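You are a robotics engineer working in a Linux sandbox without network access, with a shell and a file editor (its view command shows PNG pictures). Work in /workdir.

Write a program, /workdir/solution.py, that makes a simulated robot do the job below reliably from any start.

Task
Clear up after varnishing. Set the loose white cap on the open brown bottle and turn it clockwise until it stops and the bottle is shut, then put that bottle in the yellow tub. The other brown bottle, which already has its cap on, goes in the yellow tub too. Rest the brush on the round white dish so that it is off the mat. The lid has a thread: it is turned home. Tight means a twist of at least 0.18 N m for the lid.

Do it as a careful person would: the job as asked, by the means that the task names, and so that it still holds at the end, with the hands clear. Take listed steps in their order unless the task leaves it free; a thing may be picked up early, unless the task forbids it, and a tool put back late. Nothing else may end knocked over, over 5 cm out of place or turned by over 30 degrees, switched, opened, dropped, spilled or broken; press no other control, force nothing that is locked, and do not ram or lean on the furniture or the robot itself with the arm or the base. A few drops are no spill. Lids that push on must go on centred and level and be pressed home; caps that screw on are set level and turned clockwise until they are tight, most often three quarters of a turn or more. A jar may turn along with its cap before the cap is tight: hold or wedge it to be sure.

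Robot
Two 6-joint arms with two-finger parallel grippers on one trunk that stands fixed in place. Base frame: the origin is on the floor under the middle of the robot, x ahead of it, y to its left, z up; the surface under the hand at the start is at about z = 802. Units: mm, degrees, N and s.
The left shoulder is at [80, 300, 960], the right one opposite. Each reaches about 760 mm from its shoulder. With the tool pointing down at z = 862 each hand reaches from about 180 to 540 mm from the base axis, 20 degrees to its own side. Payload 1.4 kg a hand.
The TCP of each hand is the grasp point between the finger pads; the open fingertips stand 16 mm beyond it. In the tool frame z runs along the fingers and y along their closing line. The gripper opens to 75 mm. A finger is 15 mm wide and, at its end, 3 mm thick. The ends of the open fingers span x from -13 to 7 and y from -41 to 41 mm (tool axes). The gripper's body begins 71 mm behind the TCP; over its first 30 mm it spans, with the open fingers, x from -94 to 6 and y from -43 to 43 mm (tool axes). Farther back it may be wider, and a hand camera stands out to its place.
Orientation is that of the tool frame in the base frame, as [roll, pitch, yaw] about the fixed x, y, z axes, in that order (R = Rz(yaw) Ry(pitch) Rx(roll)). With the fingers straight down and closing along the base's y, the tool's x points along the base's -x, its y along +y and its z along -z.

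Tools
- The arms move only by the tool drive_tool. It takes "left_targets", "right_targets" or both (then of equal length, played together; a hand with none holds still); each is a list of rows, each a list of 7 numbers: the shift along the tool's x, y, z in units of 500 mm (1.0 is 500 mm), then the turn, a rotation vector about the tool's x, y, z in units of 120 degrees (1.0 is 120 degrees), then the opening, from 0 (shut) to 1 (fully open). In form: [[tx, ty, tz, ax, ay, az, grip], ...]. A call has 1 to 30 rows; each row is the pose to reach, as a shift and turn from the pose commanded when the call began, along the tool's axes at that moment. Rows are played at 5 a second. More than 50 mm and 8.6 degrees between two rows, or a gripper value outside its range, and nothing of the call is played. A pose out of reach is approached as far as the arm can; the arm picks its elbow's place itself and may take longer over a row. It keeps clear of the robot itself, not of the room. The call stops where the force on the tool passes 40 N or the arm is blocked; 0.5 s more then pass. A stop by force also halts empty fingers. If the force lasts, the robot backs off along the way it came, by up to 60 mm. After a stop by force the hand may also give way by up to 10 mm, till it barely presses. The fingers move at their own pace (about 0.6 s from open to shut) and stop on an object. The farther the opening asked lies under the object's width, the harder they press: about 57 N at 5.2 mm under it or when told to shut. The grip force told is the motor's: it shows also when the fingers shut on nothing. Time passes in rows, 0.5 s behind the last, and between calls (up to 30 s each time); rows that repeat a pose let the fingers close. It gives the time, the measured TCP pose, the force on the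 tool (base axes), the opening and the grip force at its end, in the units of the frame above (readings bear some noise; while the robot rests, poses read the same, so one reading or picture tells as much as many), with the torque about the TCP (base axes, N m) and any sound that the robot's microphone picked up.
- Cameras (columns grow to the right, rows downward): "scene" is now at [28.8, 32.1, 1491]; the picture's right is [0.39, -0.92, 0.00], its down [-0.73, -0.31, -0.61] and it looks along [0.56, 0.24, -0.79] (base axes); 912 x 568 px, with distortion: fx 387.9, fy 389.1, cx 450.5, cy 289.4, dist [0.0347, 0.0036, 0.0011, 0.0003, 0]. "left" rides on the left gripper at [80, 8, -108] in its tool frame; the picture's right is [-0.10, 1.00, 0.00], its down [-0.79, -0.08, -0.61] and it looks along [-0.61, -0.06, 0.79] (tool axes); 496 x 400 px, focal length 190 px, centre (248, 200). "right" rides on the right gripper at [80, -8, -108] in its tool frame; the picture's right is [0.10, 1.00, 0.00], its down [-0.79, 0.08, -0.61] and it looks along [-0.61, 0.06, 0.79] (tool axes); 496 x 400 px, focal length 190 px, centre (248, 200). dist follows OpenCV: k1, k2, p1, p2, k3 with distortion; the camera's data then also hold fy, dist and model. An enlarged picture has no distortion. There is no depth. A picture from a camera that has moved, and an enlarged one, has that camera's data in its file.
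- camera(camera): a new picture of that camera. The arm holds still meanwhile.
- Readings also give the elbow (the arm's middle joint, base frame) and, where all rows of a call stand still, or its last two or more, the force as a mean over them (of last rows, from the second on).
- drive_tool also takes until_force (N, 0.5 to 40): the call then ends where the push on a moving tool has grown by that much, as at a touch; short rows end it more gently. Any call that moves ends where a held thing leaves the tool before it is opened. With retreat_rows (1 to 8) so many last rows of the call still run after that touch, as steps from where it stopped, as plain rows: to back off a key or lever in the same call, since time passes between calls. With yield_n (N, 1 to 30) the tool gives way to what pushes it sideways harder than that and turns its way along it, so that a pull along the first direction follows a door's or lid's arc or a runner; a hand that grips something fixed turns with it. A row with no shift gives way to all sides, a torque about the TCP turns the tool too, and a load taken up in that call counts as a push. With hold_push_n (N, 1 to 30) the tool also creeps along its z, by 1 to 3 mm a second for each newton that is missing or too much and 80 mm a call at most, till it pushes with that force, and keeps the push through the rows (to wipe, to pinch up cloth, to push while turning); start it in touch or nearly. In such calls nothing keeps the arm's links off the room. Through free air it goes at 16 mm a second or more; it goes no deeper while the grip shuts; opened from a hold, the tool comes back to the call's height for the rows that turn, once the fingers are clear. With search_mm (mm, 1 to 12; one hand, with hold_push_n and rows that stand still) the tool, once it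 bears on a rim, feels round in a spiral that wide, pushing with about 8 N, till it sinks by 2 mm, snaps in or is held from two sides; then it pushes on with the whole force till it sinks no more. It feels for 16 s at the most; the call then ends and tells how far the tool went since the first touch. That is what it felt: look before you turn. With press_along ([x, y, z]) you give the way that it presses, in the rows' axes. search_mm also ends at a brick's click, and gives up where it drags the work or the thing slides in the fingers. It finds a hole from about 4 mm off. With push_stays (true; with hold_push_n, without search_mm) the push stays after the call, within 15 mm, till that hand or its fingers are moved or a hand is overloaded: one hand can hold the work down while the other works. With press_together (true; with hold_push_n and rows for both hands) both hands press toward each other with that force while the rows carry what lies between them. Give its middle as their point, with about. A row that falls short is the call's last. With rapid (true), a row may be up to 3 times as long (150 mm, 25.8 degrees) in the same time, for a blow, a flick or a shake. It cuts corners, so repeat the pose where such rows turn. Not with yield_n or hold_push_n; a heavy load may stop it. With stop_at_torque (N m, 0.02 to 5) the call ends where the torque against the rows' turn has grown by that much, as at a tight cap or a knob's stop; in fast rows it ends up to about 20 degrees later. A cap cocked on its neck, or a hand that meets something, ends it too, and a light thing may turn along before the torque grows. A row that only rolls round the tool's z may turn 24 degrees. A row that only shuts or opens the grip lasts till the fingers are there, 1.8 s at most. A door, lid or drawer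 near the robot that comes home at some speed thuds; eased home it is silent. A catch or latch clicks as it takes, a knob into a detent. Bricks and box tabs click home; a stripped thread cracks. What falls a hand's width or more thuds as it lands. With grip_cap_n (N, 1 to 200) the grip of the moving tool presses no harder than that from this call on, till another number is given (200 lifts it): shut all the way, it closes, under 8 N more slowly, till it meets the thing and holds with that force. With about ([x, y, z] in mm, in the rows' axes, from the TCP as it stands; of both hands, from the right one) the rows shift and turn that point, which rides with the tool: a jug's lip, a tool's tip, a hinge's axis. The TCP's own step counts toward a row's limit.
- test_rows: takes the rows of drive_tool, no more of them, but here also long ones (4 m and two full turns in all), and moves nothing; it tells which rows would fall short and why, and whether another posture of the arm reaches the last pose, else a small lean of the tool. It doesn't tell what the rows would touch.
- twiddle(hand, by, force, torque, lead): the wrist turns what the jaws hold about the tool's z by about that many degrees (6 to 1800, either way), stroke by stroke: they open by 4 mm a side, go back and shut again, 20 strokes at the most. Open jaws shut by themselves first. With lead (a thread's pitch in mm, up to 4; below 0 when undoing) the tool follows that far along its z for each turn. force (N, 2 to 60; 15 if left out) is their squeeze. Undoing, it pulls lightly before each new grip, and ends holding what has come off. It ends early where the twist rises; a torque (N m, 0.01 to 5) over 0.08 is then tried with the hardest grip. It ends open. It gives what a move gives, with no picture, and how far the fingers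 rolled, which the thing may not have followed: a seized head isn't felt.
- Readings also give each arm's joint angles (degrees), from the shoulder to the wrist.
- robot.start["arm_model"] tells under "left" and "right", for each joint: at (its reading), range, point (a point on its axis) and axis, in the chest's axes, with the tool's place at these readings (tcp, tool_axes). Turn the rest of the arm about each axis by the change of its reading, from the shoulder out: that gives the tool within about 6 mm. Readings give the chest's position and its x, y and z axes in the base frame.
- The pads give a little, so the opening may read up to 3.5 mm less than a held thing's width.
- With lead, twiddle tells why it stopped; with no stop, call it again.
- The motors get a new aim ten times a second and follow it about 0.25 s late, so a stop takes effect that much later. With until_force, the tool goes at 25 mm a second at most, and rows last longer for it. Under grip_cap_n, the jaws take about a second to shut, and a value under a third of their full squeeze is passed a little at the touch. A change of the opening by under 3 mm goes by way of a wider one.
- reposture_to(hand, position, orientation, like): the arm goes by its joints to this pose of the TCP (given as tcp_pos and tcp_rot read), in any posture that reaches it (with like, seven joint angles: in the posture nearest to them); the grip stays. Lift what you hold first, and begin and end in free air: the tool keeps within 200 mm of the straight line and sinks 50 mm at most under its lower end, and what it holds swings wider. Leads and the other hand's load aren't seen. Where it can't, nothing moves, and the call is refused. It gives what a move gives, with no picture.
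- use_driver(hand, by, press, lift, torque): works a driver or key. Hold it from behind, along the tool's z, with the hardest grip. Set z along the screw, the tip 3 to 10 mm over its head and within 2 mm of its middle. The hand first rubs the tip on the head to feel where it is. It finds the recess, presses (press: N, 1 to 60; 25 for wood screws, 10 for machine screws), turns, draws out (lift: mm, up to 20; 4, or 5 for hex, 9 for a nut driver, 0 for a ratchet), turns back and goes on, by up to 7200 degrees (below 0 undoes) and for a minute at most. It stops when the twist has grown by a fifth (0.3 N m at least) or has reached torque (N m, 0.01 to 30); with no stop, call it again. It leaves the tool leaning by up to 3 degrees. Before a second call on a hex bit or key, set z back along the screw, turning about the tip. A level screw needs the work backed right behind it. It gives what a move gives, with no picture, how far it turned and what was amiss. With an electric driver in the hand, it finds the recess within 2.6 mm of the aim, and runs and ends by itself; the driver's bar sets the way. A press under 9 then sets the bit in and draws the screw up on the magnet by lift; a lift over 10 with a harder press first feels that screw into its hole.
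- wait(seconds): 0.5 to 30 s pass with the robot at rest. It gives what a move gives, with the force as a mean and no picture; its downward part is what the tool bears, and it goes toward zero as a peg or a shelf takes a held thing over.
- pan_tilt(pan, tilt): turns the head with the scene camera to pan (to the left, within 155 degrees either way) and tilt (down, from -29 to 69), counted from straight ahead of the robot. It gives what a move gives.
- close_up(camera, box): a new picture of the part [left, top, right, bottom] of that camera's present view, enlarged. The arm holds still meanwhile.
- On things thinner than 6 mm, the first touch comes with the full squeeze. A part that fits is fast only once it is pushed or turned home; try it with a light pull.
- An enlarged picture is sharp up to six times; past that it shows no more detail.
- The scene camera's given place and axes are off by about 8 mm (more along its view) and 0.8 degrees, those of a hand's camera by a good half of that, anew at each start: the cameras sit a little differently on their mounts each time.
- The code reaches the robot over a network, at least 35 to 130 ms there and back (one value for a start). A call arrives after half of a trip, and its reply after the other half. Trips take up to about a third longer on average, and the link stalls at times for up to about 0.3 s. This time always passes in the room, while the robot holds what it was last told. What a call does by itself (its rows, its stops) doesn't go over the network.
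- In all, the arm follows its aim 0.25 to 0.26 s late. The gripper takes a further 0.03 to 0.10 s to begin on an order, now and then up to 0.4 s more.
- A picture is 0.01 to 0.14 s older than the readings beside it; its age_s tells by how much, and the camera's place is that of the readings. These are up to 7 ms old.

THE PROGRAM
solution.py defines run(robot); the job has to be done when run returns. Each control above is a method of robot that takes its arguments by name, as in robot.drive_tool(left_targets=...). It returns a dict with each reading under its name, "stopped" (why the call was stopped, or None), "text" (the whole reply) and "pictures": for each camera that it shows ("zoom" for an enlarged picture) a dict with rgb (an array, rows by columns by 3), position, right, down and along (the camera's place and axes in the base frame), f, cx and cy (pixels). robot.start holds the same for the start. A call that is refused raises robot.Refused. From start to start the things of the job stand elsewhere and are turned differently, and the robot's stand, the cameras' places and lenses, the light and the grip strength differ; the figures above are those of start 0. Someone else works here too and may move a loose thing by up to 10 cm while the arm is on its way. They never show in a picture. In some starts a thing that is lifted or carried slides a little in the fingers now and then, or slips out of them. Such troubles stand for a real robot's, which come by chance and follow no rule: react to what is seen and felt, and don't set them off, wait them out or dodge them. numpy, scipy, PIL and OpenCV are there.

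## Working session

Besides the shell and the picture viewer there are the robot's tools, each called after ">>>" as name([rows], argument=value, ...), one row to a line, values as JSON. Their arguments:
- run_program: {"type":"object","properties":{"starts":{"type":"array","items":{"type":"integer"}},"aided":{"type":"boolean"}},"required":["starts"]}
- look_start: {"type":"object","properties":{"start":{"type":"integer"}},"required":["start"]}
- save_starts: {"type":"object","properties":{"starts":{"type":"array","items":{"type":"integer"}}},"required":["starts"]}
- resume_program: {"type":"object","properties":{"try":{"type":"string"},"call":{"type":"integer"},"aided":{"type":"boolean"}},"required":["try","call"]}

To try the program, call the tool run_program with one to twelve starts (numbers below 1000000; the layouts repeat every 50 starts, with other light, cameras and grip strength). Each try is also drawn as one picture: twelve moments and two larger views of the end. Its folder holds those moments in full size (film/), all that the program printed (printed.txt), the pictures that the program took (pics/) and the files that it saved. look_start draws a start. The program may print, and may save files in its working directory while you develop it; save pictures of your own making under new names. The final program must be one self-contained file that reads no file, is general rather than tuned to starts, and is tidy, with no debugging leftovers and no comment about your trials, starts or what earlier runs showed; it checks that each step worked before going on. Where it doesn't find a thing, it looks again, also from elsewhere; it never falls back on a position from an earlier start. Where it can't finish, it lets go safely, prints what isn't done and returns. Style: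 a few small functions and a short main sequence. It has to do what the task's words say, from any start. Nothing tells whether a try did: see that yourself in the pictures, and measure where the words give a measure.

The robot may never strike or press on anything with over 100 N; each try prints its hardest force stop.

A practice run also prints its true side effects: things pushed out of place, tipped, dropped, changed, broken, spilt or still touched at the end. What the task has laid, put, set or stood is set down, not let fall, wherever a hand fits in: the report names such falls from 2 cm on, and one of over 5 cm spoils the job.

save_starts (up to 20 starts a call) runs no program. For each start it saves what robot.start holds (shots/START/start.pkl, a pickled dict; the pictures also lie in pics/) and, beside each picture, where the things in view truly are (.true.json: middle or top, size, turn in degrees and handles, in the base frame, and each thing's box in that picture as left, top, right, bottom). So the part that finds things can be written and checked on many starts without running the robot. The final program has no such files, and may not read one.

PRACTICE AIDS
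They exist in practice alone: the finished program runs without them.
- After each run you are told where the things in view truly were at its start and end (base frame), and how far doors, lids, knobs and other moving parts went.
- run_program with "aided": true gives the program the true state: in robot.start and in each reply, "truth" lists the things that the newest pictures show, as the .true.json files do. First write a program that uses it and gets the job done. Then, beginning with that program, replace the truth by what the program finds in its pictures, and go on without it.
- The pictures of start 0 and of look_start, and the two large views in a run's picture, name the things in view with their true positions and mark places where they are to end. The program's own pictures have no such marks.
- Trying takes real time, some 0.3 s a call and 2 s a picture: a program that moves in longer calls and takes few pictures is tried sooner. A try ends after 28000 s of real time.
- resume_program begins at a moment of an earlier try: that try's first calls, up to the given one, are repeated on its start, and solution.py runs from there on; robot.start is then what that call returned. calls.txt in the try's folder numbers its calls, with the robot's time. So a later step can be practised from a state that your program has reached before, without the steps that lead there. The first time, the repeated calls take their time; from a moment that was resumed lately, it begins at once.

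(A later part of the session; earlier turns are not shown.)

```bash
cd /workdir && cat src/f_skills.py
```

```text
# ---------------------------------------------------------------- carrying things

CRUISE, NEAR, TUB_REACH = TABLE + 98, 12, 728


def up(pose, height):
    return pose + np.array([0, 0, height, 0, 0])


def aloft(arm, pose):
    """The pose, at the height where the hand and its load pass over everything on the mat."""
    points = hand_points(0) if arm.load is None else np.vstack([hand_points(0), skin(*arm.load)])
    return up(pose, CRUISE - apply(tool_frame(pose), points)[:, 2].min())


def rise(arm):
    pose = arm.pose()
    if pose[2] < aloft(arm, pose)[2] - 8:
        arm.go(aloft(arm, pose), step=25)


def travel(arm, pose):
    rise(arm)
    glide(arm, aloft(arm, pose))


def glance(cell, name, arm):
    """The thing's frame as the hand's camera or else the head's shows it, or None."""
    found = find(cell, arm.look(), name) or find(cell, cell.head.look(), name)
    if found: print(f'   {found[1].eye.name} sees {name} at', found[2][:3, 3], 'was', cell.things[name][:3, 3])  # DEV
    return found and found[2]


def sight(cell, name, arm):
    """The thing's frame; if the arm hides it, the arm goes out of the way for a look."""
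    seen = glance(cell, name, arm)
    if seen is None:
        pose = arm.pose()
        park(arm)
        seen = glance(cell, name, arm)
        if seen is None:
            raise Trouble(f'the {name} is not to be seen')
        travel(arm, pose)
    return seen


def placed_as(frame, start):
    """The start frame, brought to where the round thing's frame is."""
    return shift(*(frame - start)[:3, 3]) @ start


def follow(cell, name, seen, frame):
    """Note where the thing was seen; return the frame that goes with it anew, or None if it is far from where it was."""
    before = cell.things[name]
    note(cell, name, seen)
    if apart(name, seen, before) < NEAR:
        return (seen if name in HEADINGS else placed_as(seen, before)) @ inv(before) @ frame
    return None


def approach(cell, arm, name, frame, held, hover):
    """Come down to hover mm over the frame, which goes with the thing; return it anew, or None if that was moved."""
    for checked in (False, True):
        travel(arm, holding(frame, held))
        frame = follow(cell, name, sight(cell, name, arm), frame)
        if frame is None:
            return None
        arm.go(up(holding(frame, held), hover), step=25)
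        seen = None if checked else glance(cell, name, arm)
        if seen is not None and apart(name, seen, cell.things[name]) < NEAR:
            return frame if name == 'brush' else follow(cell, name, seen, frame)
    return frame


def close_on(cell, arm, name, frame, width):
    """Shut the fingers on the thing, which has that frame, and note how it sits in the hand."""
    held = inv(arm.frame()) @ frame
    gap = arm.grip(0)
    if not width - 6 < gap < width + 3:
        raise Trouble(f'the fingers missed the {name}')
    held[1, 3] = 0
    arm.load = name, held
    cell.things.pop(name, None)


def pick(cell, name):
    for needed in (name, HOMES[name]):
        if needed not in cell.things:
            raise Trouble(f'the {needed} is not to be found')
    for _ in range(4):
        starts = [(0, cell.things[name])]
        arm, held, width, start = plan_grip(cell, name, cell.arms, starts if name in HEADINGS else turned(starts))
        clear_way(cell, arm)
        arm.grip(width + 24)
        start = approach(cell, arm, name, start, held, 22)
        if start is not None:
            arm.settle(holding(start, held))
            show(arm, 'at ' + name)  # DEV
            close_on(cell, arm, name, start, width)
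            rise(arm)
            show(arm, 'lifted')  # DEV
            return arm
    raise Trouble(f'the {name} does not stay put')


def bring(cell, arm):
    """Carry the load over its home; return the frame to give it there, or None if that is out of reach."""
    name, held = arm.load
    for _ in range(4):
        cost, goal = goal_finder(cell, name, True)(arm, held, arm.read('finger_gap'))
        if cost > 15:
            return None
        goal = approach(cell, arm, HOMES[name], goal, held, 62 if HOMES[name] == 'tub' else 16)
        if goal is not None:
            return goal
    raise Trouble(f'the {HOMES[name]} does not stay put')


def set_down(cell, arm, goal):
    name, held = arm.load
    arm.go(up(holding(goal, held), 14), step=20)
    arm.settle(up(holding(goal, held), 3))
    arm.dip(4, 1)
    show(arm, 'set')  # DEV
    cell.things[name] = shift(0, 0, (goal - arm.frame() @ held)[2, 3]) @ arm.frame() @ held
    arm.load = None
    arm.grip(arm.read('finger_gap') + 15)
    rise(arm)


def set_aside(cell, arm):
    name, held = arm.load
    _, goal = goal_finder(cell, name, False)(arm, held, arm.read('finger_gap'))
    if goal is None:
        raise Trouble(f'there is no free place for the {name}')
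    travel(arm, holding(goal, held))
    set_down(cell, arm, goal)


def stand_up(cell, name):
    """Stand a fallen bottle up by its cap; if need be, first lay it where a hand can do that."""
    for _ in range(3):
        arm = pick(cell, name)
        if arm.pose()[4] < 0:
            arm.load = FALLEN[name], arm.load[1] @ LYING
            return set_aside(cell, arm)
        set_aside(cell, arm)
    raise Trouble(f'the {name} cannot be stood up')


def fetch(cell, name):
    """Get the thing into a hand over its home, by way of the mat if need be; return the arm and the goal."""
    for _ in range(3):
        arm = next((arm for arm in cell.arms if arm.load), None) or pick(cell, name)
        goal = bring(cell, arm)
        if goal is not None:
            return arm, goal
        set_aside(cell, arm)
    raise Trouble(f'the {name} cannot be brought to the {HOMES[name]}')


def draw_tub_in(cell, arm, goal):
    """Where the tub stands too far off for both bottles, draw it in a little with the first; return whether it did."""
    away = (cell.things['tub'] - arm.base)[:2, 3]
    pull = min(norm((cell.things['tub'] - nearest_arm(cell, goal).base)[:2, 3]) - TUB_REACH, 35)
    if pull < 5 or cell.tub_drawn or any(at_home(cell, name) for name in BOTTLES):
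        return False
    back, cell.tub_drawn = -away / norm(away), True
    for way, step in ((0, 20), (pull + 10, 8), (pull + 2, 8)):
        arm.go(up(holding(shift(*back * way) @ goal, arm.load[1]), 14), step=step)
    cell.things['tub'] = shift(*back * pull) @ cell.things['tub']
    return True


def put_away(cell, name):
    arm, goal = fetch(cell, name)
    if name in BOTTLES and draw_tub_in(cell, arm, goal):
        arm, goal = fetch(cell, name)
    set_down(cell, arm, goal)


# ---------------------------------------------------------------- shutting the bottle

CAP_FOOT = 69
FIRM, TIGHT, STROKE = 0.3, 0.55, 110
BODY_HOLD, TURNING_HOLD, BACK = hold(17, 85), hold(CAP_FOOT + 1.5, 0), shift(-55)
BESIDE = ((0, 0), (0, 0), (2.5, 0), (-2.5, 0), (0, 1.5), (0, -1.5))


def close_look(arm, *things):
    return arm.zoom(arm.look(), np.vstack([skin(name, frame) for name, frame in things]), 1.3)


def check_load(arm, close):
    """Measure how the load now sits in the fingers, since it may have slid."""
    name, held = arm.load
    seen = spot(close, name, arm.frame() @ held, 8, 3, lean=4, least=0.3)
    print('   load', name, None if seen is None else (as_change(inv(arm.frame() @ held) @ seen), quality(close, name, seen)))  # DEV
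    if seen is not None:
        arm.load = name, inv(arm.frame()) @ seen


def aim_cap(cell, arm):
    """Measure, in one enlarged picture, how the cap sits in the fingers and where the bottle stands."""
    bottle = cell.things['open bottle']
    close = close_look(arm, ('open bottle', bottle), ('cap', arm.frame() @ arm.load[1]))
    check_load(arm, close)
    bottle = spot(close, 'open bottle', bottle, 6, 3)
    if bottle is None:
        raise Trouble('the open bottle is not under the cap')
    print('   aim: bottle', (bottle - cell.things['open bottle'])[:3, 3])  # DEV
    cell.things['open bottle'] = bottle


def hook_cap(arm, rim):
    """Dip the cap's near edge beside the neck, slide it up to the neck, and tip the cap level over it."""
    def pose(lean, along, depth):
        return holding(rim @ shift(along - 11, 0, -depth) @ turn('y', -lean) @ shift(11), arm.load[1])

    arm.go(pose(LEAN, -5, -8), step=20)
    arm.settle(pose(LEAN, -5, 2.5), 1.2)
    arm.go(pose(LEAN, 3.5, 2.5), step=4)
    arm.go(pose(LEAN / 2, 3.5, 3.5), pose(0, 3, 4.5), step=10)
    arm.go(pose(0, 0.5, 7), step=4, push=1)


def seat_cap(cell, arm, goal):
    """Set the cap on the neck till it has sunk level over it; return the cap's frame."""
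    for offset in BESIDE:
        arm.go(up(holding(goal, arm.load[1]), 12), step=15)
        aim_cap(cell, arm)
        goal = placed_as(cell.things['open bottle'] @ shift(0, 0, NECK), goal)
        hook_cap(arm, goal @ shift(*offset))
        cap = arm.frame() @ arm.load[1]
        print('   hook', offset, (inv(goal) @ cap)[:3, 3])  # DEV
        if cap[2, 3] < goal[2, 3] - 2.6:
            return placed_as(cap, goal)
    raise Trouble('the cap does not go over the neck')


def start_thread(cell, arm, cap):
    """Give the seated cap its first turn, and see that the bottle then comes up with it."""
    held, bottle = arm.load[1], cell.things.pop('open bottle')
    arm.load = 'capped bottle', held @ shift(0, 0, -CAP_FOOT - 1)
    arm.go(holding(cap, held), step=10, push=6)
    show(arm, 'pressed')  # DEV
    arm.go(*[holding(cap @ move, held) for move in FIRST_TURN], step=25, push=6)
    show(arm, 'turned')  # DEV
    arm.go(arm.pose(), step=10)
    bottle[:2, 3] = (arm.frame() @ held)[:2, 3]
    arm.go(up(arm.pose(), 35), step=15)
    if spot(close_look(arm, ('open bottle', bottle)), 'open bottle', bottle, 6, 3, least=0.65) is not None:
        cell.things['open bottle'], arm.load = bottle, ('cap', held)
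        raise Trouble('the cap has not caught the thread')
    show(arm, 'hanging')  # DEV


def meeting_place(cell, arm, helper):
    """The bottle's frames, as each of the two hands faces it, where they can both hold it in the air."""
    options = []
    for radius, swing in itertools.product((300, 330), (15, 20, 25, 30)):
        pose = inward(arm, (radius, swing, TABLE + 88, 0, 0))
        frame = shift(*pose[:3]) @ turn('z', pose[3])
        cost, side = best_place(cell, helper, BODY_HOLD, turned([(0, frame)]), 75, [], [BACK])
        cost += max(strain(arm, frame @ turn('z', 40 * arm.sign + part * STROKE) @ inv(TURNING_HOLD)) for part in (-0.6, 0.5))
        options.append((cost + max(400 - pose[0], 0) / 100, frame, side))
    cost, frame, side = min(options, key=lambda option: option[0])
    if cost == np.inf:
        raise Trouble('there is no room for both hands')
    return frame, side


def hold_body(cell, arm, helper, frame, side):
    """Bring the hanging bottle to that frame, and grip its body with the helper."""
    travel(arm, holding(frame, arm.load[1]))
    helper.grip(75)
    travel(helper, holding(side @ BACK, BODY_HOLD))
    helper.go(holding(side @ BACK, BODY_HOLD), step=25)
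    check_load(arm, close_look(arm, ('capped bottle', arm.frame() @ arm.load[1])))
    arm.settle(holding(frame, arm.load[1]))
    side = placed_as(arm.frame() @ arm.load[1], side)
    helper.go(holding(side @ shift(-12), BODY_HOLD), step=20)
    helper.settle(holding(side, BODY_HOLD))
    show(helper, 'helper')  # DEV
    close_on(cell, helper, 'capped bottle', side, 40)


def take_cap(cell, arm, helper, heading, held):
    """Let go of the cap and grip it anew, while the helper holds the bottle."""
    arm.load = None
    arm.grip(44)
    arm.go(up(arm.pose(), 18), step=20)
    bottle = placed_as(helper.frame() @ helper.load[1], turn('z', heading))
    arm.go(up(holding(bottle, held), 18), step=40)
    seen = spot(close_look(arm, ('capped bottle', bottle)), 'capped bottle', bottle, 10, 4, lean=2, least=0.3)
    print('   take', None if seen is None else as_change(inv(bottle) @ seen))  # DEV
    if seen is not None:
        bottle = placed_as(seen @ shift(0, 0, CAP_FOOT), bottle) @ shift(0, 0, -CAP_FOOT)
    arm.settle(holding(bottle, held), 1.0)
    close_on(cell, arm, 'capped bottle', bottle, 26)


def twist(arm):
    """Turn the cap clockwise through one stroke, in smaller steps as it resists; return whether it got tight."""
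    held = arm.load[1]
    bottle, angle, torques, tight = arm.frame() @ held, 0, [0.0] * 4, False
    while not tight and angle < STROKE + 12 * (torques[-1] > FIRM):
        angle += np.clip((FIRM + 0.08 - torques[-1]) * 60, 4, 16)
        arm.go(holding(shift(0, 0, -angle / 120) @ bottle @ turn('z', -angle), held), step=60)
        torques.append(abs(arm.read('wrist_torque')[2]))
        print(f'{angle:.0f}:{torques[-1]:.2f}', end=' ')  # DEV
        tight = min(torques[-4:]) > FIRM or (torques[-1] > TIGHT and torques[-2] > FIRM)
    arm.go(arm.pose())
    return tight


def hand_back(cell, arm, helper, frame):
    """Give the bottle to the hand that is to carry it on, and draw the helper away."""
    if arm.load is None or arm.pose()[4] < 5:
        take_cap(cell, arm, helper, bearing(frame[:, 0]), plan_grip(cell, 'capped bottle', [arm], [(0, frame)])[1])
    helper.load = None
    helper.grip(75)
    helper.go(tool_pose(helper.frame() @ shift(0, 0, -55)), step=25)
    park(helper)


def tighten(cell, arm):
    """Hold the bottle with the other hand and turn the cap till it is tight."""
    helper = cell.arms[1 - cell.arms.index(arm)]
    frame, side = meeting_place(cell, arm, helper)
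    hold_body(cell, arm, helper, frame, side)
    save_state(cell, 'both')  # DEV
    for _ in range(8):
        try:
            if not cell.tight:
                take_cap(cell, arm, helper, bearing(frame[:, 0]) + 40 * arm.sign + STROKE / 2, TURNING_HOLD)
                cell.tight = twist(arm)
            if cell.tight:
                return hand_back(cell, arm, helper, frame)
        except Trouble as trouble:
            print('Trouble:', trouble)
            print('   at call', cell.robot.n, cell.now['text'])  # DEV
            if helper.read('finger_gap') < 30:
                raise
    hand_back(cell, arm, helper, frame)
    raise Trouble('the cap does not get tight')


def shut_bottle(cell):
    if 'capped bottle' in cell.things:
        arm = pick(cell, 'capped bottle')
    else:
        arm, goal = fetch(cell, 'cap')
        save_state(cell, 'over')  # DEV
        start_thread(cell, arm, seat_cap(cell, arm, goal))
    save_state(cell, 'hanging')  # DEV
    tighten(cell, arm)
```

```bash
cd /workdir && cat exp/head.py off.py dev.py dbg.sh t43.py t44.py t35.py scan.py ed.py build.sh
```

```text
import sys, pickle, time
sys.path.insert(0, '/workdir')
import dev
np.set_printoptions(precision=2, suppress=True, linewidth=220)


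def save_state(cell, name):
    pickle.dump((cell.belief.__dict__, cell.things, (cell.ground, cell.tight, cell.right_limit), [(a.sent, a.opening, a.load) for a in cell.arms]), open(name + '.pkl', 'wb'))
    print('STATE', name, 'after call', cell.robot.n)


def load_state(cell, path):
    b, cell.things, (cell.ground, cell.tight, cell.right_limit), arms = pickle.load(open(path, 'rb'))
    cell.belief.__dict__.update(b)
    for a, x in zip(cell.arms, arms):
        a.sent, a.opening, a.load = x


def show(arm, tag=''):
    q = arm.joints()
    print(f"{tag:10s} t{arm.cell.now['clock']:.1f} pose", arm.pose(), 'lag', solve_joints(arm.base, arm.sent) - q, 'F', arm.read('wrist_force'), 'M', arm.read('wrist_torque'),
          'gap', arm.read('finger_gap'), arm.cell.now['stopped'] or '', [l for l in arm.cell.now['text'].split('\n') if not l.startswith(('left', 'right', 'chest', 'head', 'clock'))] or '')


def truth(cell, camera='scene', box=None):
    r = cell.call('close_up', camera=camera, box=box) if box else cell.call('camera', camera=camera)
    for t in r.get('truth', []):
        if t['name'] in ('lid', 'varnish bottle'):
            print('    ', t['name'], t['size'], t['centre'], 'yaw', t['yaw'], 'tilt', t['tilt'], t['foot_top_z'], {k: v for k, v in t.items() if k not in ('name', 'size', 'centre', 'yaw', 'tilt', 'foot_top_z', 'box')} or '')
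    return r


_print, _dbg = print, open('dbg.txt', 'w')


def print(*a, **k):
    _print(*a, **k, file=_dbg, flush=True)
    if a and str(a[0]).startswith(('Trouble', 'Not done')):
        _print(*[str(x)[:150] for x in a])
import glob
for f in sorted(glob.glob('/workdir/src/*.py')): exec(open(f).read())
import dev,time,pickle,sys
np.set_printoptions(precision=2,suppress=True,linewidth=220)
NM={'tub':'tub','open':'open bottle','shut':'other bottle','dish':'dish','brush':'brush','cap':'cap'}
class Fake:
    def __init__(s,start): s.start=start
def draw(view,items,scale=1):
    im=np.clip(view.image[...,::-1]*60,0,255).astype(np.uint8).copy()
    if scale!=1: im=cv2.resize(im,None,fx=scale,fy=scale)
    S=lambda p:np.round(((p+.5)*scale-.5)*16).astype(np.int32)
    for name,frame in items:
        for _,_,px in outlines(view,name,frame): cv2.polylines(im,[S(px)],True,(0,255,0),1,cv2.LINE_AA,4)
        for e in find_edges(view,name,frame,1.5)[0]: cv2.circle(im,tuple(S(e[5:])),24,(0,0,255),-1,cv2.LINE_AA,4)
    return im
def masks(view):
    return (np.dstack([view.masks['white'],view.masks['white']*.8+view.masks['yellow'],view.masks['brown']+view.masks['yellow']]).clip(0,1)*255).astype(np.uint8)
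class Plain:
    def true_frame(s,g): return g
class Replay:
    """Gives a run's logged replies in order."""
    class Refused(Exception): pass
    def __init__(s,d,n=0):
        s.L=dev.readlog(d); s.pm=dev.picmap(d); s.start=s.L[n][3]; s.n=n; s.tag=None
    def __getattr__(s,name):
        def f(**kw):
            s.n+=1; n,nm,k,r,tag=s.L[s.n]
            if nm!=name: raise SystemExit(f'replay left at call {n}: {name} instead of {nm}')
            r=dict(r)
            if r['pictures']: r['pictures']={c:dev.loadpic(s.pm[n]) for c in r['pictures']}
            return r
        return f
def at_call(d,L,pm,n):
    """cell as it was at call n (with that call's reply) and the call's picture as a View"""
    _,name,kw,r,tag=L[n]
    now=next(L[k][3] for k in range(n,-1,-1) if 'head pan, tilt' in L[k][3])
    cell=Cell(Fake(now)); cell.belief.mean=tag['mean']; cell.belief.slots=tag['slots']; cell.things=dict(tag['things'])
    for a in cell.arms: a.load=tag['arms'][a.name][1]
    view=None
    if r['pictures']:
        eye={'scene':cell.head,'right':cell.arms[0],'left':cell.arms[1]}[kw['camera']]
        view=View(dev.loadpic(pm[n]),eye)
    return cell,view
def truth_of(r):
    cur={}
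    T=[t for t in r.get('truth',[]) if 'size' in t]
    for t in T:
        k={'varnish bottle':'open' if t['size'][2]>70 else 'shut','yellow parts tub':'tub','glue brush':'brush','glue dish':'dish'}.get(t['name'])
        if k: cur[k]=t
    lids=[t for t in T if t['name']=='lid']
    if 'shut' in cur: lids=[t for t in lids if not 28<norm(np.array(t['centre'])-cur['shut']['centre'])<35]
    else: lids=[t for t in lids if abs(t['centre'][2]-867)>.5]
    if len(lids)==1: cur['cap']=lids[0]
    return cur
import numpy as np, cv2, pickle, json, time
from scipy.spatial.transform import Rotation as Rot
def Rx(a): return Rot.from_euler('x',a,degrees=True).as_matrix()
def Ry(a): return Rot.from_euler('y',a,degrees=True).as_matrix()
def Rz(a): return Rot.from_euler('z',a,degrees=True).as_matrix()
DOWN=np.diag([-1.,1,-1])
SG={'left':-1,'right':1}
UP,FORE,BEND,WR=264.0,252.2,13.75,73.9
OFF=np.array([44.,0,166.4])
def fk(side,q):
    s=SG[side]; q1,q2,q4,q5,q6,q7=q
    A=Rz(s*q1); z=np.array([0,0,1.])
    W=np.array([60,-300*s,960.])+A@(np.array([20,0,0])+UP*Ry(q2)@z+FORE*Ry(q2+q4-BEND)@z+WR*Ry(q2+q4+q5)@z)
    R=A@Ry(q2+q4+q5-180)@Rx(-s*(q6-90))@Rz(-s*q7)@DOWN
    return W+R@OFF,R
def ik(side,p,R):
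    s=SG[side]; W=p-R@OFF-[60,-300*s,960.]
    a=np.degrees(np.arctan2(W[1],W[0]))
    b,c,d=Rot.from_matrix(Rz(-a)@R@DOWN).as_euler('YXZ',degrees=True)
    r=np.hypot(W[0],W[1])-20+WR*np.sin(np.radians(b)); h=W[2]+WR*np.cos(np.radians(b))
    D=np.hypot(r,h)
    e=np.arccos(np.clip((D*D-UP**2-FORE**2)/(2*UP*FORE),-1,1))
    q2=np.degrees(np.arctan2(r,h)-np.arctan2(FORE*np.sin(e),UP+FORE*np.cos(e)))
    q4=np.degrees(e)+BEND
    return np.array([s*a,q2,q4,b+180-q2-q4,90-s*c,-s*d]),D
def tool(az,tilt=0): return Rz(az)@Ry(-tilt)@DOWN
def Q(r,side): return np.delete(np.array(r[side+'_joint angles']),2)
def pose(r,side): return np.array(r[side+'_tcp_pos']),Rot.from_euler('xyz',r[side+'_tcp_rot'],degrees=True).as_matrix()
def names(tr):
    T={}
    for th in tr:
        n=th['name']
        if n=='varnish bottle': n='open' if th['size'][2]>70 else 'shut'
        if n=='lid': n='cap' if 'cap' not in T and th['centre'][2]<830 else 'lid2'
        T[{'yellow parts tub':'tub','glue brush':'brush','glue dish':'dish'}.get(n,n)]=th
    return T
def proj(p,X):
    X=np.atleast_2d(X)-p['position']
    x=X@p['right']/(X@p['along']); y=X@p['down']/(X@p['along'])
    if 'dist' in p:
        k1,k2,p1,p2,k3=p['dist']; r2=x*x+y*y; g=1+k1*r2+k2*r2**2+k3*r2**3
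        x,y=x*g+2*p1*x*y+p2*(r2+2*x*x), y*g+p1*(r2+2*y*y)+2*p2*x*y
    return np.c_[p['cx']+p['f']*x,p['cy']+p.get('fy',p['f'])*y]
def loadpic(path):
    p=json.load(open(path+'.json'))
    for k in ('position','right','down','along'): p[k]=np.array(p[k])
    p['rgb']=cv2.cvtColor(cv2.imread(path+'.png'),cv2.COLOR_BGR2RGB)
    return p
class Log:
    def __init__(s,robot):
        s.r=robot; s.start=robot.start; s.Refused=robot.Refused; s.n=0; s.f=open('log.pkl','wb'); s.last=robot.start; s.tag=None; s.cell=None
        s.put('start',{},robot.start)
    def put(s,name,kw,r):
        r=dict(r); r['pictures']={k:{a:b for a,b in v.items() if a!='rgb'} for k,v in r.get('pictures',{}).items()}
        pickle.dump((s.n,name,kw,r,s.tag),s.f); s.f.flush()
    def __getattr__(s,name):
        def f(**kw):
            if s.cell: c=s.cell; s.tag=dict(things=dict(c.things),arms={a.name:(a.frame(),a.load) for a in c.arms},mean=c.belief.mean.copy(),slots=dict(c.belief.slots),cpu=time.process_time())
            s.n+=1; r=getattr(s.r,name)(**kw); s.put(name,kw,r)
            if 'left_tcp_pos' in r: s.last=r
            return r
        return f
def readlog(d):
    out=[]; f=open(d+'/log.pkl','rb')
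    while True:
        try: out.append(pickle.load(f))
        except EOFError: return out
class Arm:
    def __init__(s,robot,side):
        s.robot,s.side=robot,side; s.cmd=pose(robot.start,side); s.grip=1.0
    def read(s): return pose(s.robot.last,s.side)
    def to(s,p,R=None,grip=None,step=40,hold=0,**kw):
        p0,R0=s.cmd; R=R0 if R is None else R; p=np.array(p,float)
        if grip is not None: s.grip=grip
        w=Rot.from_matrix(R0.T@R).as_rotvec(degrees=True); d=R0.T@(p-p0)
        n=int(max(1,np.ceil(np.linalg.norm(d)/step),np.ceil(np.linalg.norm(w)/8)))
        rows=[[*(d*k/n/500),*(w*k/n/120),s.grip] for k in range(1,n+1)]
        rows=[[float(x) for x in r] for r in rows+[rows[-1]]*hold]
        r=s.robot.drive_tool(**{s.side+'_targets':rows},**kw)
        s.cmd=(p,R); return r
LIM=np.array([[-148,173],[-88,118],[2,175],[-88,88],[2,178],[-118,118]])
def okq(side,p,R,m=4,Dmax=505):
    q,D=ik(side,np.array(p,float),R)
    return D<Dmax and np.all(q>LIM[:,0]+m) and np.all(q<LIM[:,1]-m)
def nomcam(side,p,R):
    s=-SG[side]
    al=np.array([-0.61,-0.06*s,0.79]); ri=np.array([-0.10*s,1,0]); al/=np.linalg.norm(al); ri-=al*(al@ri); ri/=np.linalg.norm(ri)
    return dict(position=p+R@[80,8*s,-108],right=R@ri,down=R@np.cross(al,ri),along=R@al,f=189.6,cx=248,cy=200)
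def jto(a,q1,grip=None,**kw):
    p0,R0=a.cmd; q0,_=ik(a.side,p0,R0)
    if grip is not None: a.grip=grip
    n=1
    while True:
        P=[fk(a.side,q0+(q1-q0)*k/n) for k in range(n+1)]
        if all(np.linalg.norm(A[0]-B[0])<42 and Rot.from_matrix(A[1].T@B[1]).magnitude()<np.radians(8) for A,B in zip(P,P[1:])): break
        n+=1
    P=P[1:]
    while P:
        p0,R0=a.cmd
        rows=[[*map(float,R0.T@(p-p0)/500),*map(float,Rot.from_matrix(R0.T@R).as_rotvec(degrees=True)/120),a.grip] for p,R in P[:20]]
        r=a.robot.drive_tool(**{a.side+'_targets':rows},**kw); a.cmd=P[:20][-1]; P=P[20:]
    return r
def picmap(d):
    import glob
    fs=[f[:-4] for f in sorted(glob.glob(d+'/pics/*.png'),key=lambda f:int(f.split('/')[-1].split('_')[0])) if not f.split('/')[-1].startswith('000_')]
    ns=[n for n,name,kw,r,tag in readlog(d) if r['pictures'] and n>0]
    return dict(zip(ns,fs))
#!/bin/bash
# dbg.sh RUN [from to] : compact debug log
grep -v '^left_\|^right_\|^chest\|^head\|^stops\|^right joints\|^left joints\|^stopped' runs/$1/dbg.txt | grep -v "${4:-credit}" | sed -n "${2:-1},${3:-200}p" | cut -c1-200
exec(open('off.py').read())
# t43 RUN name a b : draw every picture between calls a..b with the believed thing
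d='runs/'+sys.argv[1]; name=sys.argv[2]; L=dev.readlog(d); pm=dev.picmap(d)
ims=[]
for n in range(int(sys.argv[3]),int(sys.argv[4])+1):
    nm,kw=L[n][1:3]
    if nm in('camera','close_up'):
        cell,view=at_call(d,L,pm,n)
        after=L[n+1][4]['things'].get(name)
        print(n,nm,kw,None if after is None else after[:3,3])
        im=draw(view,[(name,after)] if after is not None else [])
        im=cv2.resize(im,(496,400)) if im.shape[0]==400 else np.pad(cv2.resize(im,(496,309)),((0,91),(0,0),(0,0)))
        cv2.putText(im,str(n),(5,20),0,.7,(0,255,255),2); ims.append(im)
ims+=[ims[0]*0]*(-len(ims)%3)
cv2.imwrite('v/a.png',np.vstack([np.hstack(ims[i:i+3]) for i in range(0,len(ims),3)]))
exec(open('off.py').read())
# t44 RUN side a b : joints per call
d='runs/'+sys.argv[1]; side=sys.argv[2]; L=dev.readlog(d)
for n in range(int(sys.argv[3]),int(sys.argv[4])+1):
    _,nm,kw,r,tag=L[n]
    if side+'_targets' in kw or nm=='reposture_to':
        print(n,len(kw.get(side+'_targets',[])),'t',r['clock'],'pose',tool_pose(L[n+1][4]['arms'][side][0]),'q',np.array(r[side+'_joint angles']),'F',r[side+'_wrist_force'],[l[:150] for l in r['text'].split('\n') if not l.startswith(('left','right','chest','head','clock','stops so'))])
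exec(open('t19.py').read().split('def plan')[0])
def go(cell,name,arms=None,starts=None):
    out=''
    for k in range(3):
        f=cell.things.get(name)
        st=starts or ([(0,f)] if name in HEADINGS else turned([(0,f)]))
        arm,held,w,start=plan_grip(cell,name,arms or cell.arms,st)
        c0=best_place(cell,arm,held,[(0,start)],w+24,[name])[0]
        cell.things.pop(name,None); starts=arms=None
        c,goal=goal_finder(cell,name,True)(arm,held,w)
        a=arm.polar(holding(start,held))
        if c<=15:
            away=(cell.things['tub']-arm.base)[:2,3]; pull=min(norm((cell.things["tub"]-nearest_arm(cell,goal).base)[:2,3])-TUB_REACH,35)
            if name=='capped bottle' and pull>5:
                cell.things['tub']=shift(*-away/norm(away)*pull)@cell.things['tub']; out+=f'pull{pull:.0f} '
                c,goal=goal_finder(cell,name,True)(arm,held,w)
            b=arm.polar(holding(goal,held)); cell.things[name]=goal
            return out+f"{arm.name[0]} t{a[4]:.0f} c{c0:.1f}+{c:.1f} r{a[0]:.0f}/{b[0]:.0f} h{a[3]:.0f}/{b[3]:.0f} e{arm.joints_for(goal@inv(held))[2]:.0f}",arm
        c,goal=goal_finder(cell,name,False)(arm,held,w); cell.things[name]=goal
        out+=f"{arm.name[0]}>({goal[0,3]:.0f},{goal[1,3]:.0f}) "
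    return out+'FAIL',arm
def whole(cell):
    T=cell.things; out=[]
    cell.ground=[f[:2,3] for f in T.values()]+list(NEAR_GROUND)
    try:
        s,arm=go(cell,'cap'); out.append(s); del T['cap'],T['open bottle']
        frame,side=meeting_place(cell,arm,cell.arms[1-cell.arms.index(arm)]); out.append(f"meet {frame[0,3]:.0f},{frame[1,3]:.0f} h{bearing(side[:,0]):.0f}")
        out.append(go(cell,'capped bottle',[arm],[(0,frame)])[0]); out.append(go(cell,'other bottle')[0]); out.append(go(cell,'brush')[0])
    except Trouble as e: out.append('TROUBLE '+str(e))
    return ' | '.join(out)
if __name__=='__main__':
  for n in map(int,sys.argv[1:]) if len(sys.argv)>1 else range(40):
    cell=mkcell(n); T=cell.things; t=time.time()
    if len(T)<6: print(n,'missing',set(NM.values())-set(T)); continue
    print(n,whole(cell),f'{time.time()-t:.0f}s',flush=True)
exec(open('off.py').read())
def scan(d):
    L=dev.readlog(d); last={}
    for i in range(len(L)-1):
        n,name,kw,r,_=L[i]; tag=L[i+1][4]
        T=[t for t in r.get('truth',[]) if 'size' in t]
        if not T or not tag: continue
        cur={}
        for t in T:
            k={'varnish bottle':'open' if t['size'][2]>70 else 'shut','yellow parts tub':'tub','glue brush':'brush','glue dish':'dish'}.get(t['name'])
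            if k: cur[k]=t
        lids=[t for t in T if t['name']=='lid']
        if 'shut' in cur or 'shut' in last:
            sh=np.array((cur.get('shut') or last['shut'][0])['centre'])
            lids=[t for t in lids if not 28<norm(np.array(t['centre'])-sh)<35]
        if len(lids)==1: cur['cap']=lids[0]
        for k,t in cur.items():
            c=np.array(t['centre'])
            hands={s:(fr,r.get(s+'_finger_gap')) for s,(fr,ld) in tag['arms'].items()}
            s=min(hands,key=lambda s:norm(hands[s][0][:3,3]-c)); loc=apply(inv(hands[s][0]),c)
            ld=tag['arms'][s][1]
            if k in last:
                t0,loc0,s0,n0=last[k]; mv=norm(c-t0['centre'])
                if mv>4 and norm(loc-loc0)>5 and (ld is None or norm(loc)>70):
                    print(f"  {n0}->{n} t{r.get('clock')} {name} {k} moved {mv:.0f} {t0['centre']}->{t['centre']} yaw {t0['yaw']}->{t['yaw']} tilt {t['tilt']}; {s0} hand was {norm(loc0):.0f} off, now {s} {norm(loc):.0f} off at {hands[s][0][:3,3].round()} {r.get('stopped') or ''}")
                elif ld is not None and norm(loc)<70 and s==s0 and mv>3 and norm(loc-loc0)>2.8:
                    print(f"  {n0}->{n} t{r.get('clock')} {k} SLID in {s} {loc0.round(1)} -> {loc.round(1)} tilt {t0['tilt']}->{t['tilt']} moved {mv:.0f} {r.get('stopped') or ''}")
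            last[k]=(t,loc,s,n)
if __name__=='__main__':
    for d in sys.argv[1:]:
        print(d); scan(d)
def sub(f,a,b,n=1):
    f='/workdir/src/'+f; s=open(f).read(); assert s.count(a)>=1,(f,a); open(f,'w').write(s.replace(a,b) if n==0 else s.replace(a,b,n))
def between(f,a,b,new):
    f='/workdir/src/'+f; s=open(f).read(); i=s.index(a); j=s.index(b,i+1) if b else len(s); open(f,'w').write(s[:i]+new+s[j:])
#!/bin/bash
# build.sh [dev tail file]
cd /workdir
python3 - "$@" <<'P'
import glob,sys
parts=[open(f).read().rstrip('\n') for f in sorted(glob.glob('src/*.py'))]
parts+=[open(f).read().rstrip('\n') for f in sys.argv[1:]]
open('solution.py','w').write('\n\n\n'.join(parts)+'\n')
P
python3 -c "import ast;ast.parse(open('/workdir/solution.py').read())" && wc -l solution.py
```

```bash
cd /workdir && python3 t44.py 021_start14 left 265 345 | cut -c1-330
```

```text
265 7 t 392.3 pose [697.31  30.4  885.48 -29.79  64.01] q [22.4 60.4  0.  56.3 -5.2 81.6 -2.9] F [1.7, -1.8, 1.2] []
266 5 t 393.9 pose [697.16  28.02 875.56 -29.93  64.12] q [22.5 61.5  0.  56.7 -6.7 81.5 -2.7] F [2.3, -0.9, 0.8] []
267 1 t 394.7 pose [698.67  29.12 875.41 -29.77  64.31] q [22.4 61.6  0.  56.7 -7.  81.5 -2.8] F [-3.2, 2.3, 1.4] []
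268 1 t 395.4 pose [698.94  28.51 876.97 -29.75  64.51] q [22.5 61.5  0.  56.6 -7.  81.5 -2.7] F [-2.7, 0.6, -0.5] []
269 12 t 398.5 pose [698.85  27.91 874.27 -29.84  64.51] q [22.5 61.8  0.  56.7 -7.4 81.5 -2.7] F [4.5, -2.3, 2.0] []
270 2 t 400.3 pose [699.2   27.7  876.23 -29.75  64.71] q [22.5 61.7  0.  56.7 -7.5 81.5 -2.7] F [0.3, -0.3, 0.6] []
271 10 t 402.9 pose [694.91  29.04 935.22 -29.82  67.29] q [22.5 55.1  0.  57.6 -4.4 81.5 -2.8] F [5.1, -2.5, -1.1] []
272 5 t 404.4 pose [693.11  31.79 945.45 -29.44  70.58] q [ 22.3  52.2   0.   63.4 -10.7  81.5  -2.1] F [3.7, -1.3, -0.8] []
273 23 t 409.6 pose [242.76 221.41 981.84 -23.31  31.25] q [ 24.1 -37.    0.  132.   49.6  88.9   0.8] F [0.9, -0.3, 2.1] []
274 23 t 414.8 pose [156.93 449.06 973.88  55.62  26.02] q [-60.3 -36.8   0.  132.2  54.9  83.5  -2.8] F [1.3, -1.2, -0.8] []
281 5 t 417.3 pose [158.8  448.88 970.46  55.54  24.94] q [-59.8 -35.6   0.  132.3  54.7  83.6  -2.4] F [0.4, -0.5, -3.1] []
282 2 t 418.6 pose [159.09 449.29 971.18  55.45  24.84] q [-59.6 -35.4   0.  132.   54.8  83.7  -2.4] F [0.3, -0.2, -2.5] []
283 17 t 420.2 pose [168.74 441.81 948.23  51.23  26.13] q [-56.  -37.3   0.  138.2  49.2  83.3  -2.8] F [0.7, 1.5, 1.8] []
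284 17 t 421.4 pose [171.75 439.6  947.93  50.23  26.13] q [-54.8 -37.3   0.  138.4  49.1  83.4  -2.6] F [0.3, 0.9, 1.7] []
288 23 t 426.9 pose [ -98.36  472.07 1010.35   83.8    17.22] q [-129.8  -16.7    0.   111.5   65.2   80.7  -45.9] F [1.7, -1.4, -2.5] []
289 23 t 432.1 pose [-62.44 474.95 960.86  77.71  18.34] q [-124.1  -21.     0.   125.5   56.5   78.   -45.7] F [-1.0, 1.2, 1.0] []
290 23 t 435.6 pose [ 91.85 467.39 900.72  55.37  25.53] q [-82.6 -37.3   0.  148.6  41.6  77.9 -25.3] F [-1.0, 5.1, 2.9] []
294 25 t 441.6 pose [-79.92 514.09 941.26  72.62  18.86] q [-121.7  -12.7    0.   124.3   48.    78.3  -48.6] F [1.5, -2.4, -2.1] []
295 25 t 447.1 pose [-225.79  471.38 1004.22   89.03   16.25] q [-145.3    1.     0.    98.3   58.3   81.8  -56.9] F [2.8, -1.8, -3.6] []
296 25 t 449.3 pose [-237.55  462.37 1012.98   91.28   16.3 ] q [-147.6    2.1    0.    95.3   59.9   82.1  -57. ] F [3.4, -1.2, -2.7] []
297 25 t 450.7 pose [-239.32  461.45 1013.     91.32   15.9 ] q [-147.6    2.3    0.    95.1   59.8   82.5  -57. ] F [-0.9, 1.4, 0.0] []
298 25 t 456.2 pose [-133.79  509.94  947.45   76.65   16.28] q [-130.    -5.3    0.   116.5   49.9   79.8  -53.3] F [-2.2, 2.2, 1.5] []
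299 25 t 461.8 pose [ -3.89 502.57 898.44  63.77  18.81] q [-107.9  -18.1    0.   137.8   41.9   76.9  -42.9] F [-1.5, 0.7, 0.4] []
300 25 t 466.3 pose [ 98.32 456.87 875.77  51.65  22.07] q [-78.9 -34.3   0.  152.5  38.1  78.9 -25.6] F [-2.6, 4.9, 3.2] []
301 1 t 467.1 pose [ 99.03 456.72 875.46  51.49  22.07] q [-78.5 -34.3   0.  152.6  38.1  79.  -25.5] F [-3.6, 4.4, 3.8] []
302 1 t 467.8 pose [ 99.03 456.72 875.46  51.49  22.07] q [-78.5 -34.3   0.  152.6  38.1  79.  -25.5] F [-3.8, 4.4, 4.7] []
303 1 t 468.6 pose [ 99.04 456.72 875.46  51.39  22.07] q [-78.5 -34.3   0.  152.6  38.1  79.  -25.5] F [-3.2, 5.0, 5.0] []
304 1 t 469.3 pose [ 99.04 456.72 875.46  51.39  22.07] q [-78.5 -34.3   0.  152.6  38.   79.  -25.5] F [-3.4, 4.7, 4.2] []
305 1 t 470.1 pose [ 99.04 456.72 875.46  51.39  22.07] q [-78.5 -34.3   0.  152.6  38.   79.  -25.5] F [-3.5, 3.9, 4.1] []
306 1 t 470.9 pose [ 99.04 456.72 875.46  51.39  22.07] q [-78.5 -34.3   0.  152.6  38.   79.  -25.5] F [-4.1, 3.7, 4.1] []
307 1 t 471.6 pose [ 99.04 456.72 875.46  51.39  22.07] q [-78.5 -34.3   0.  152.6  38.   79.  -25.5] F [-3.8, 4.3, 4.7] []
308 1 t 472.4 pose [ 99.04 456.72 875.36  51.39  22.07] q [-78.5 -34.3   0.  152.6  38.   79.  -25.5] F [-3.1, 4.5, 4.7] []
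309 1 t 473.1 pose [ 99.13 456.73 875.36  51.39  22.07] q [-78.5 -34.3   0.  152.6  38.   79.  -25.5] F [-3.7, 4.1, 4.3] []
310 1 t 473.9 pose [ 99.13 456.73 875.36  51.39  22.07] q [-78.5 -34.3   0.  152.6  38.   79.  -25.5] F [-2.7, 4.7, 4.0] []
311 1 t 474.6 pose [ 99.13 456.73 875.36  51.39  22.07] q [-78.5 -34.3   0.  152.6  38.   79.  -25.5] F [-4.5, 3.9, 4.0] []
312 1 t 475.4 pose [ 99.13 456.73 875.36  51.39  22.07] q [-78.5 -34.3   0.  152.6  38.   79.  -25.5] F [-3.1, 4.9, 3.6] []
314 2 t 477.7 pose [ 97.55 461.56 876.28  52.6   22.64] q [-78.6 -34.4   0.  152.6  37.   79.8 -24.8] F [-0.8, 4.8, 3.5] []
315 22 t 482.6 pose [-203.54  501.26  987.01   81.48   12.42] q [-136.8    1.2    0.   102.2   55.1   86.1  -56.4] F [2.8, -2.2, -1.8] []
316 22 t 485.0 pose [-262.17  455.34 1027.79   91.59   11.57] q [-147.6    5.8    0.    88.6   62.2   88.2  -57.6] F [2.9, -0.7, -1.7] []
317 26 t 487.2 pose [-307.38  469.23 1081.92   95.63    9.31] q [-147.5   20.4    0.    58.3   76.9   93.1  -54.2] F [4.1, -2.7, -3.3] []
318 26 t 492.9 pose [ 97.67 692.43 928.08  11.58  -7.76] q [-74.9  34.9   0.   72.   73.3  95.8 -63.4] F [0.4, 0.3, 1.5] []
319 26 t 498.7 pose [193.25 465.3  900.85  15.51   2.94] q [-45.3  -4.8   0.  127.   51.7  87.3 -29.9] F [2.9, 1.5, -0.1] []
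320 26 t 504.4 pose [-45.53 512.88 967.23 106.71  26.99] q [-101.1  -23.     0.   129.    44.3  108.4   -3.4] F [0.6, -0.1, -2.1] []
321 24 t 509.9 pose [-96.35 557.83 942.08 102.74  28.51] q [-110.6  -11.7    0.   127.9   29.   102.2  -16.4] F [1.0, -3.9, -1.6] []
322 24 t 515.2 pose [180.41 460.85 869.43  24.82   8.84] q [-47.9 -10.8   0.  139.4  38.4  88.1 -23.4] F [2.2, 2.5, -1.1] []
323 24 t 520.6 pose [-44.22 514.12 971.6  106.89  27.51] q [-100.6  -23.3    0.   128.3   44.9  108.8   -3.1] F [1.1, -0.8, -2.1] []
330 24 t 526.9 pose [-97.16 559.05 949.   103.69  29.69] q [-110.7  -12.5    0.   127.3   29.4  102.2  -15.9] F [0.5, -0.2, -1.3] []
331 24 t 532.2 pose [181.58 461.84 872.34  25.05   9.13] q [-47.9 -11.    0.  138.9  38.8  88.  -23.2] F [1.3, 2.2, -0.6] []
332 24 t 537.6 pose [-44.05 513.33 971.15 107.08  27.58] q [-100.4  -23.4    0.   128.6   44.8  109.2   -2.8] F [0.4, -0.2, -2.3] []
333 2 t 538.8 pose [-44.14 513.43 971.33 107.22  27.69] q [-100.4  -23.4    0.   128.6   44.8  109.3   -2.6] F [0.2, 0.6, -2.0] []
334 24 t 544.2 pose [-115.02  628.58  917.12  110.22   34.9 ] q [-108.9    3.1    0.   121.8   16.1  105.    -9.6] F [0.9, -3.2, -1.1] []
335 24 t 549.5 pose [228.88 616.07 786.    58.17  26.1 ] q [-48.2  26.4   0.  125.7   1.8 116.7  -1.3] F [-19.9, 10.5, 16.1] []
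339 22 t 552.5 pose [220.57 626.35 781.94  54.45  21.89] q [-54.2  26.4   0.  123.8   3.8 106.2  -6.7] F [1.2, 2.4, 0.0] ['stopped in row 11 (left hand): the force on the tool passed its limit at 40 N (the readings are from after the stop); the commanded pose is now the me']
341 2 t 554.6 pose [211.4  631.2  787.14  56.1   22.07] q [-55.2  25.7   0.  123.6   4.6 107.5  -6.7] F [-5.0, -0.7, 4.6] []
342 20 t 559.2 pose [210.62 631.4  911.96  56.15  21.98] q [-65.4  11.    0.  108.1  35.3  84.7  -8.5] F [1.6, -0.5, -2.3] []
343 20 t 563.8 pose [421.33 324.98 911.37  -5.26  22.76] q [ -3.6  10.    0.  109.6  33.9  85.2  -8.3] F [-4.3, 0.5, -2.8] []
344 20 t 568.3 pose [ 233.45  260.05 1011.04  -13.05   26.23] q [ 13.9 -35.4   0.  123.   62.   89.    0.7] F [-1.2, -1.1, -2.4] []
345 20 t 572.9 pose [ 163.71  448.68 1013.42   55.39   26.44] q [-54.8 -34.7   0.  122.3  61.8  88.3   0.8] F [-1.2, 0.6, 0.7] []
```

```bash
cd /workdir && ./dbg.sh 021_start14 1 200 | tail -90
```

```text
   aim: bottle [ 0.31  0.55 -0.22]
   settled 2 [0.6  0.51 0.39 0.08 0.26]
   hook (0, 0) [ 2.83 -0.99 -4.18]
pressed    t172.7 pose [ 472.92 -210.52  887.4    15.11   31.22] lag [-0.25  2.49  0.57  3.8   0.02 -0.47] F [-4.3 -0.1  5.5] M [ 0.   -0.06 -0.04] gap 24.2  
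turned     t183.1 pose [ 472.28 -209.88  887.82  -74.85   31.46] lag [ 0.11  2.17  0.79 -0.26 -1.94  0.2 ] F [-3.6 -2.7  5.2] M [ 0.05 -0.06  0.06] gap 24.2  
hanging    t187.4 pose [ 471.38 -212.27  921.32  -75.     31.76] lag [ 0.08 -0.54 -1.15  0.72 -0.01  0.05] F [ 0.3  0.8 -2.7] M [-0.02 -0.05 -0.02] gap 24.2  
STATE hanging after call 121
   load capped bottle (array([ 1.41,  0.46, -1.09,  0.43, -0.99, -0.04]), np.float64(0.8275862068965517))
   settled 2 [ 0.02  0.29  0.09 -0.    0.02]
   settled 0 [-1.22  0.24 -0.53 -0.33 -0.29]
helper     t218.4 pose [ 360.11 -153.1   913.46  -95.33   84.71] lag [-0.2   0.78 -0.28 -0.48 -0.46 -0.54] F [-2.9  3.4  0.9] M [-0.04 -0.04 -0.04] gap 74.8  
STATE both after call 136
   take [ 4.07 -2.76  3.57 -2.25  0.39 -0.  ]
   settled 0 [-0.41  0.32 -0.34  0.14 -0.24]
16:0.09 32:0.09 48:0.04 64:0.07 80:0.10 96:0.08 112:0.08    take [ 4.66 -2.59  2.52 -0.65  1.13 -0.  ]
   settled 11 [-0.56  0.3   1.08  0.34 -0.05]
16:0.09 32:0.08 48:0.08 64:0.11 80:0.26 87:0.39 91:0.40 95:0.55 99:0.40    take [46.06  2.55  1.98  1.03  0.94  0.  ]
   settled 11 [-2.01  0.29 -2.69  0.2  -0.56]
Trouble: the fingers missed the capped bottle
   at call 200 clock: 305.3
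   take None
   settled 4 [-0.8  -0.33 -0.05 -0.08 -0.01]
   scene sees tub at [719.68  -7.46 801.  ] was [720.42  -7.46 801.  ]
   right sees tub at [720.89  -8.14 799.72] was [719.68  -7.46 801.  ]
   settled 3 [-0.61 -0.42 -1.85  0.04 -0.27]
set        t350.2 pose [695.78 -41.84 882.37  15.6   64.71] lag [-0.14  1.31  0.14  1.46 -0.1   0.06] F [4.  1.7 3.1] M [-0.02  0.12  0.01] gap 23.3  
   stock tub moved 1.8 [721.8   -7.47 799.73]
   stock dish moved 0.0 [562.62 356.46 801.  ]
   stock other bottle moved 0.1 [455.94   6.83 800.97]
   stock brush moved 0.1 [384.2  174.12 801.02]
   stock capped bottle moved 10.2 [713.45 -44.82 803.73]
   unseen []
STATE stock2 after call 241
   left sees other bottle at [453.64   6.75 803.91] was [455.94   6.83 800.97]
   left sees other bottle at [454.93   6.24 803.26] was [453.64   6.75 803.91]
   settled 2 [ 0.69  0.08 -0.88  0.03 -0.2 ]
at other bottle t380.6 pose [446.99   6.32 874.04   0.03  64.8 ] lag [ 0.01 -0.56 -0.1  -0.23 -0.16  0.09] F [ 0.9 -2.  -1.4] M [ 0.06 -0.01  0.06] gap 50.0  
lifted     t384.3 pose [446.7    7.49 966.24  -0.18  64.36] lag [-0.12 -0.87 -0.47 -0.01 -0.29 -0.23] F [ 0.5  0.4 -3. ] M [-0.06 -0.04 -0.01] gap 24.6  
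   scene sees tub at [721.85  -7.46 799.73] was [721.8   -7.47 799.73]
   scene sees tub at [721.88  -7.44 799.74] was [721.85  -7.46 799.73]
   settled 2 [-0.98  0.03 -0.54  0.08 -0.29]
set        t398.5 pose [698.85  27.91 874.27 -29.84  64.51] lag [ 0.03  1.2   0.22  1.54 -0.13  0.05] F [ 4.5 -2.3  2. ] M [0.06 0.07 0.  ] gap 24.6  
   stock tub moved 0.1 [721.82  -7.46 799.74]
   stock dish moved 0.0 [562.61 356.47 801.  ]
   stock other bottle moved 3.3 [707.51  26.44 803.74]
   stock brush moved 0.0 [384.19 174.14 801.03]
   stock capped bottle moved 0.0 [713.44 -44.8  803.74]
   unseen []
STATE stock3 after call 281
   scene sees brush at [384.12 174.11 801.04] was [384.19 174.14 801.03]
   scene sees brush at [384.18 174.14 801.05] was [384.12 174.11 801.04]
   settled 11 [-340.61  289.67   57.29   58.62  -21.93]
Trouble: the left arm does not get where it should
   at call 312 clock: 475.4
   stock tub moved 0.0 [721.82  -7.46 799.75]
   stock dish moved 0.0 [562.6  356.46 801.  ]
   stock other bottle moved 0.0 [707.56  26.46 803.75]
   stock brush moved 0.0 [384.15 174.13 801.05]
   stock capped bottle moved 0.0 [713.44 -44.8  803.74]
   unseen []
STATE stock4 after call 332
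   scene sees brush at [384.14 174.16 801.06] was [384.15 174.13 801.05]
Trouble: the left arm was stopped: stopped in row 11 (left hand): the force on the tool passed its limit at 40 N (the readings are from after the stop); the commanded pose is now the measured one
   at call 339 clock: 552.5
   stock tub moved 0.0 [721.8   -7.45 799.76]
   stock dish moved 0.0 [562.64 356.47 801.  ]
   stock other bottle moved 0.0 [707.5   26.44 803.75]
   stock brush moved 0.1 [384.17 174.13 801.07]
   stock capped bottle moved 0.0 [713.44 -44.8  803.75]
   unseen []
STATE stock5 after call 351
   scene sees brush at [384.11 174.15 801.08] was [384.17 174.13 801.07]
   scene sees brush at [388.89 108.29 801.01] was [384.11 174.15 801.08]
   scene sees brush at [388.99 108.37 801.  ] was [384.11 174.15 801.08]
   scene sees brush at [388.99 108.41 801.  ] was [388.99 108.37 801.  ]
   left sees brush at [393.83 111.99 801.53] was [388.99 108.41 801.  ]
   settled 1 [ 0.92  0.01  0.43 -0.    0.48]
at brush   t600.9 pose [445.45 116.04 818.46   7.81  44.48] lag [-0.15  0.92 -0.55  0.97  0.11 -0.12] F [-2.8  1.4  1.8] M [0.02 0.06 0.02] gap 45.3  ['stops so far: 1, the hardest at 40 N']
lifted     t604.8 pose [444.28 119.91 914.94   7.98  44.4 ] lag [ 0.03 -0.25 -1.    0.71 -0.03 -0.3 ] F [-0.1  0.  -2.8] M [-0.05 -0.1  -0.06] gap 21.7  ['stops so far: 1, the hardest at 40 N']
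   scene sees dish at [562.53 356.35 801.  ] was [562.64 356.47 801.  ]
   scene sees dish at [562.64 356.48 801.01] was [562.53 356.35 801.  ]
   settled 2 [-0.79 -0.01 -0.67 -0.01  0.14]
set        t624.5 pose [628.76 373.9  844.62  14.99  43.74] lag [ 0.    1.14  0.1   0.48 -0.23  0.27] F [-2.9 -0.1  0.9] M [-0.02 -0.05  0.01] gap 21.7  ['stops so far: 1, the hardest at 40 N']
   stock tub moved 0.0 [721.81  -7.46 799.76]
   stock dish moved 0.1 [562.59 356.46 801.01]
   stock other bottle moved 0.0 [707.53  26.45 803.76]
   stock brush moved 5.5 [575.07 353.95 830.03]
   stock capped bottle moved 0.0 [713.43 -44.81 803.75]
   unseen []
STATE stock6 after call 416
```

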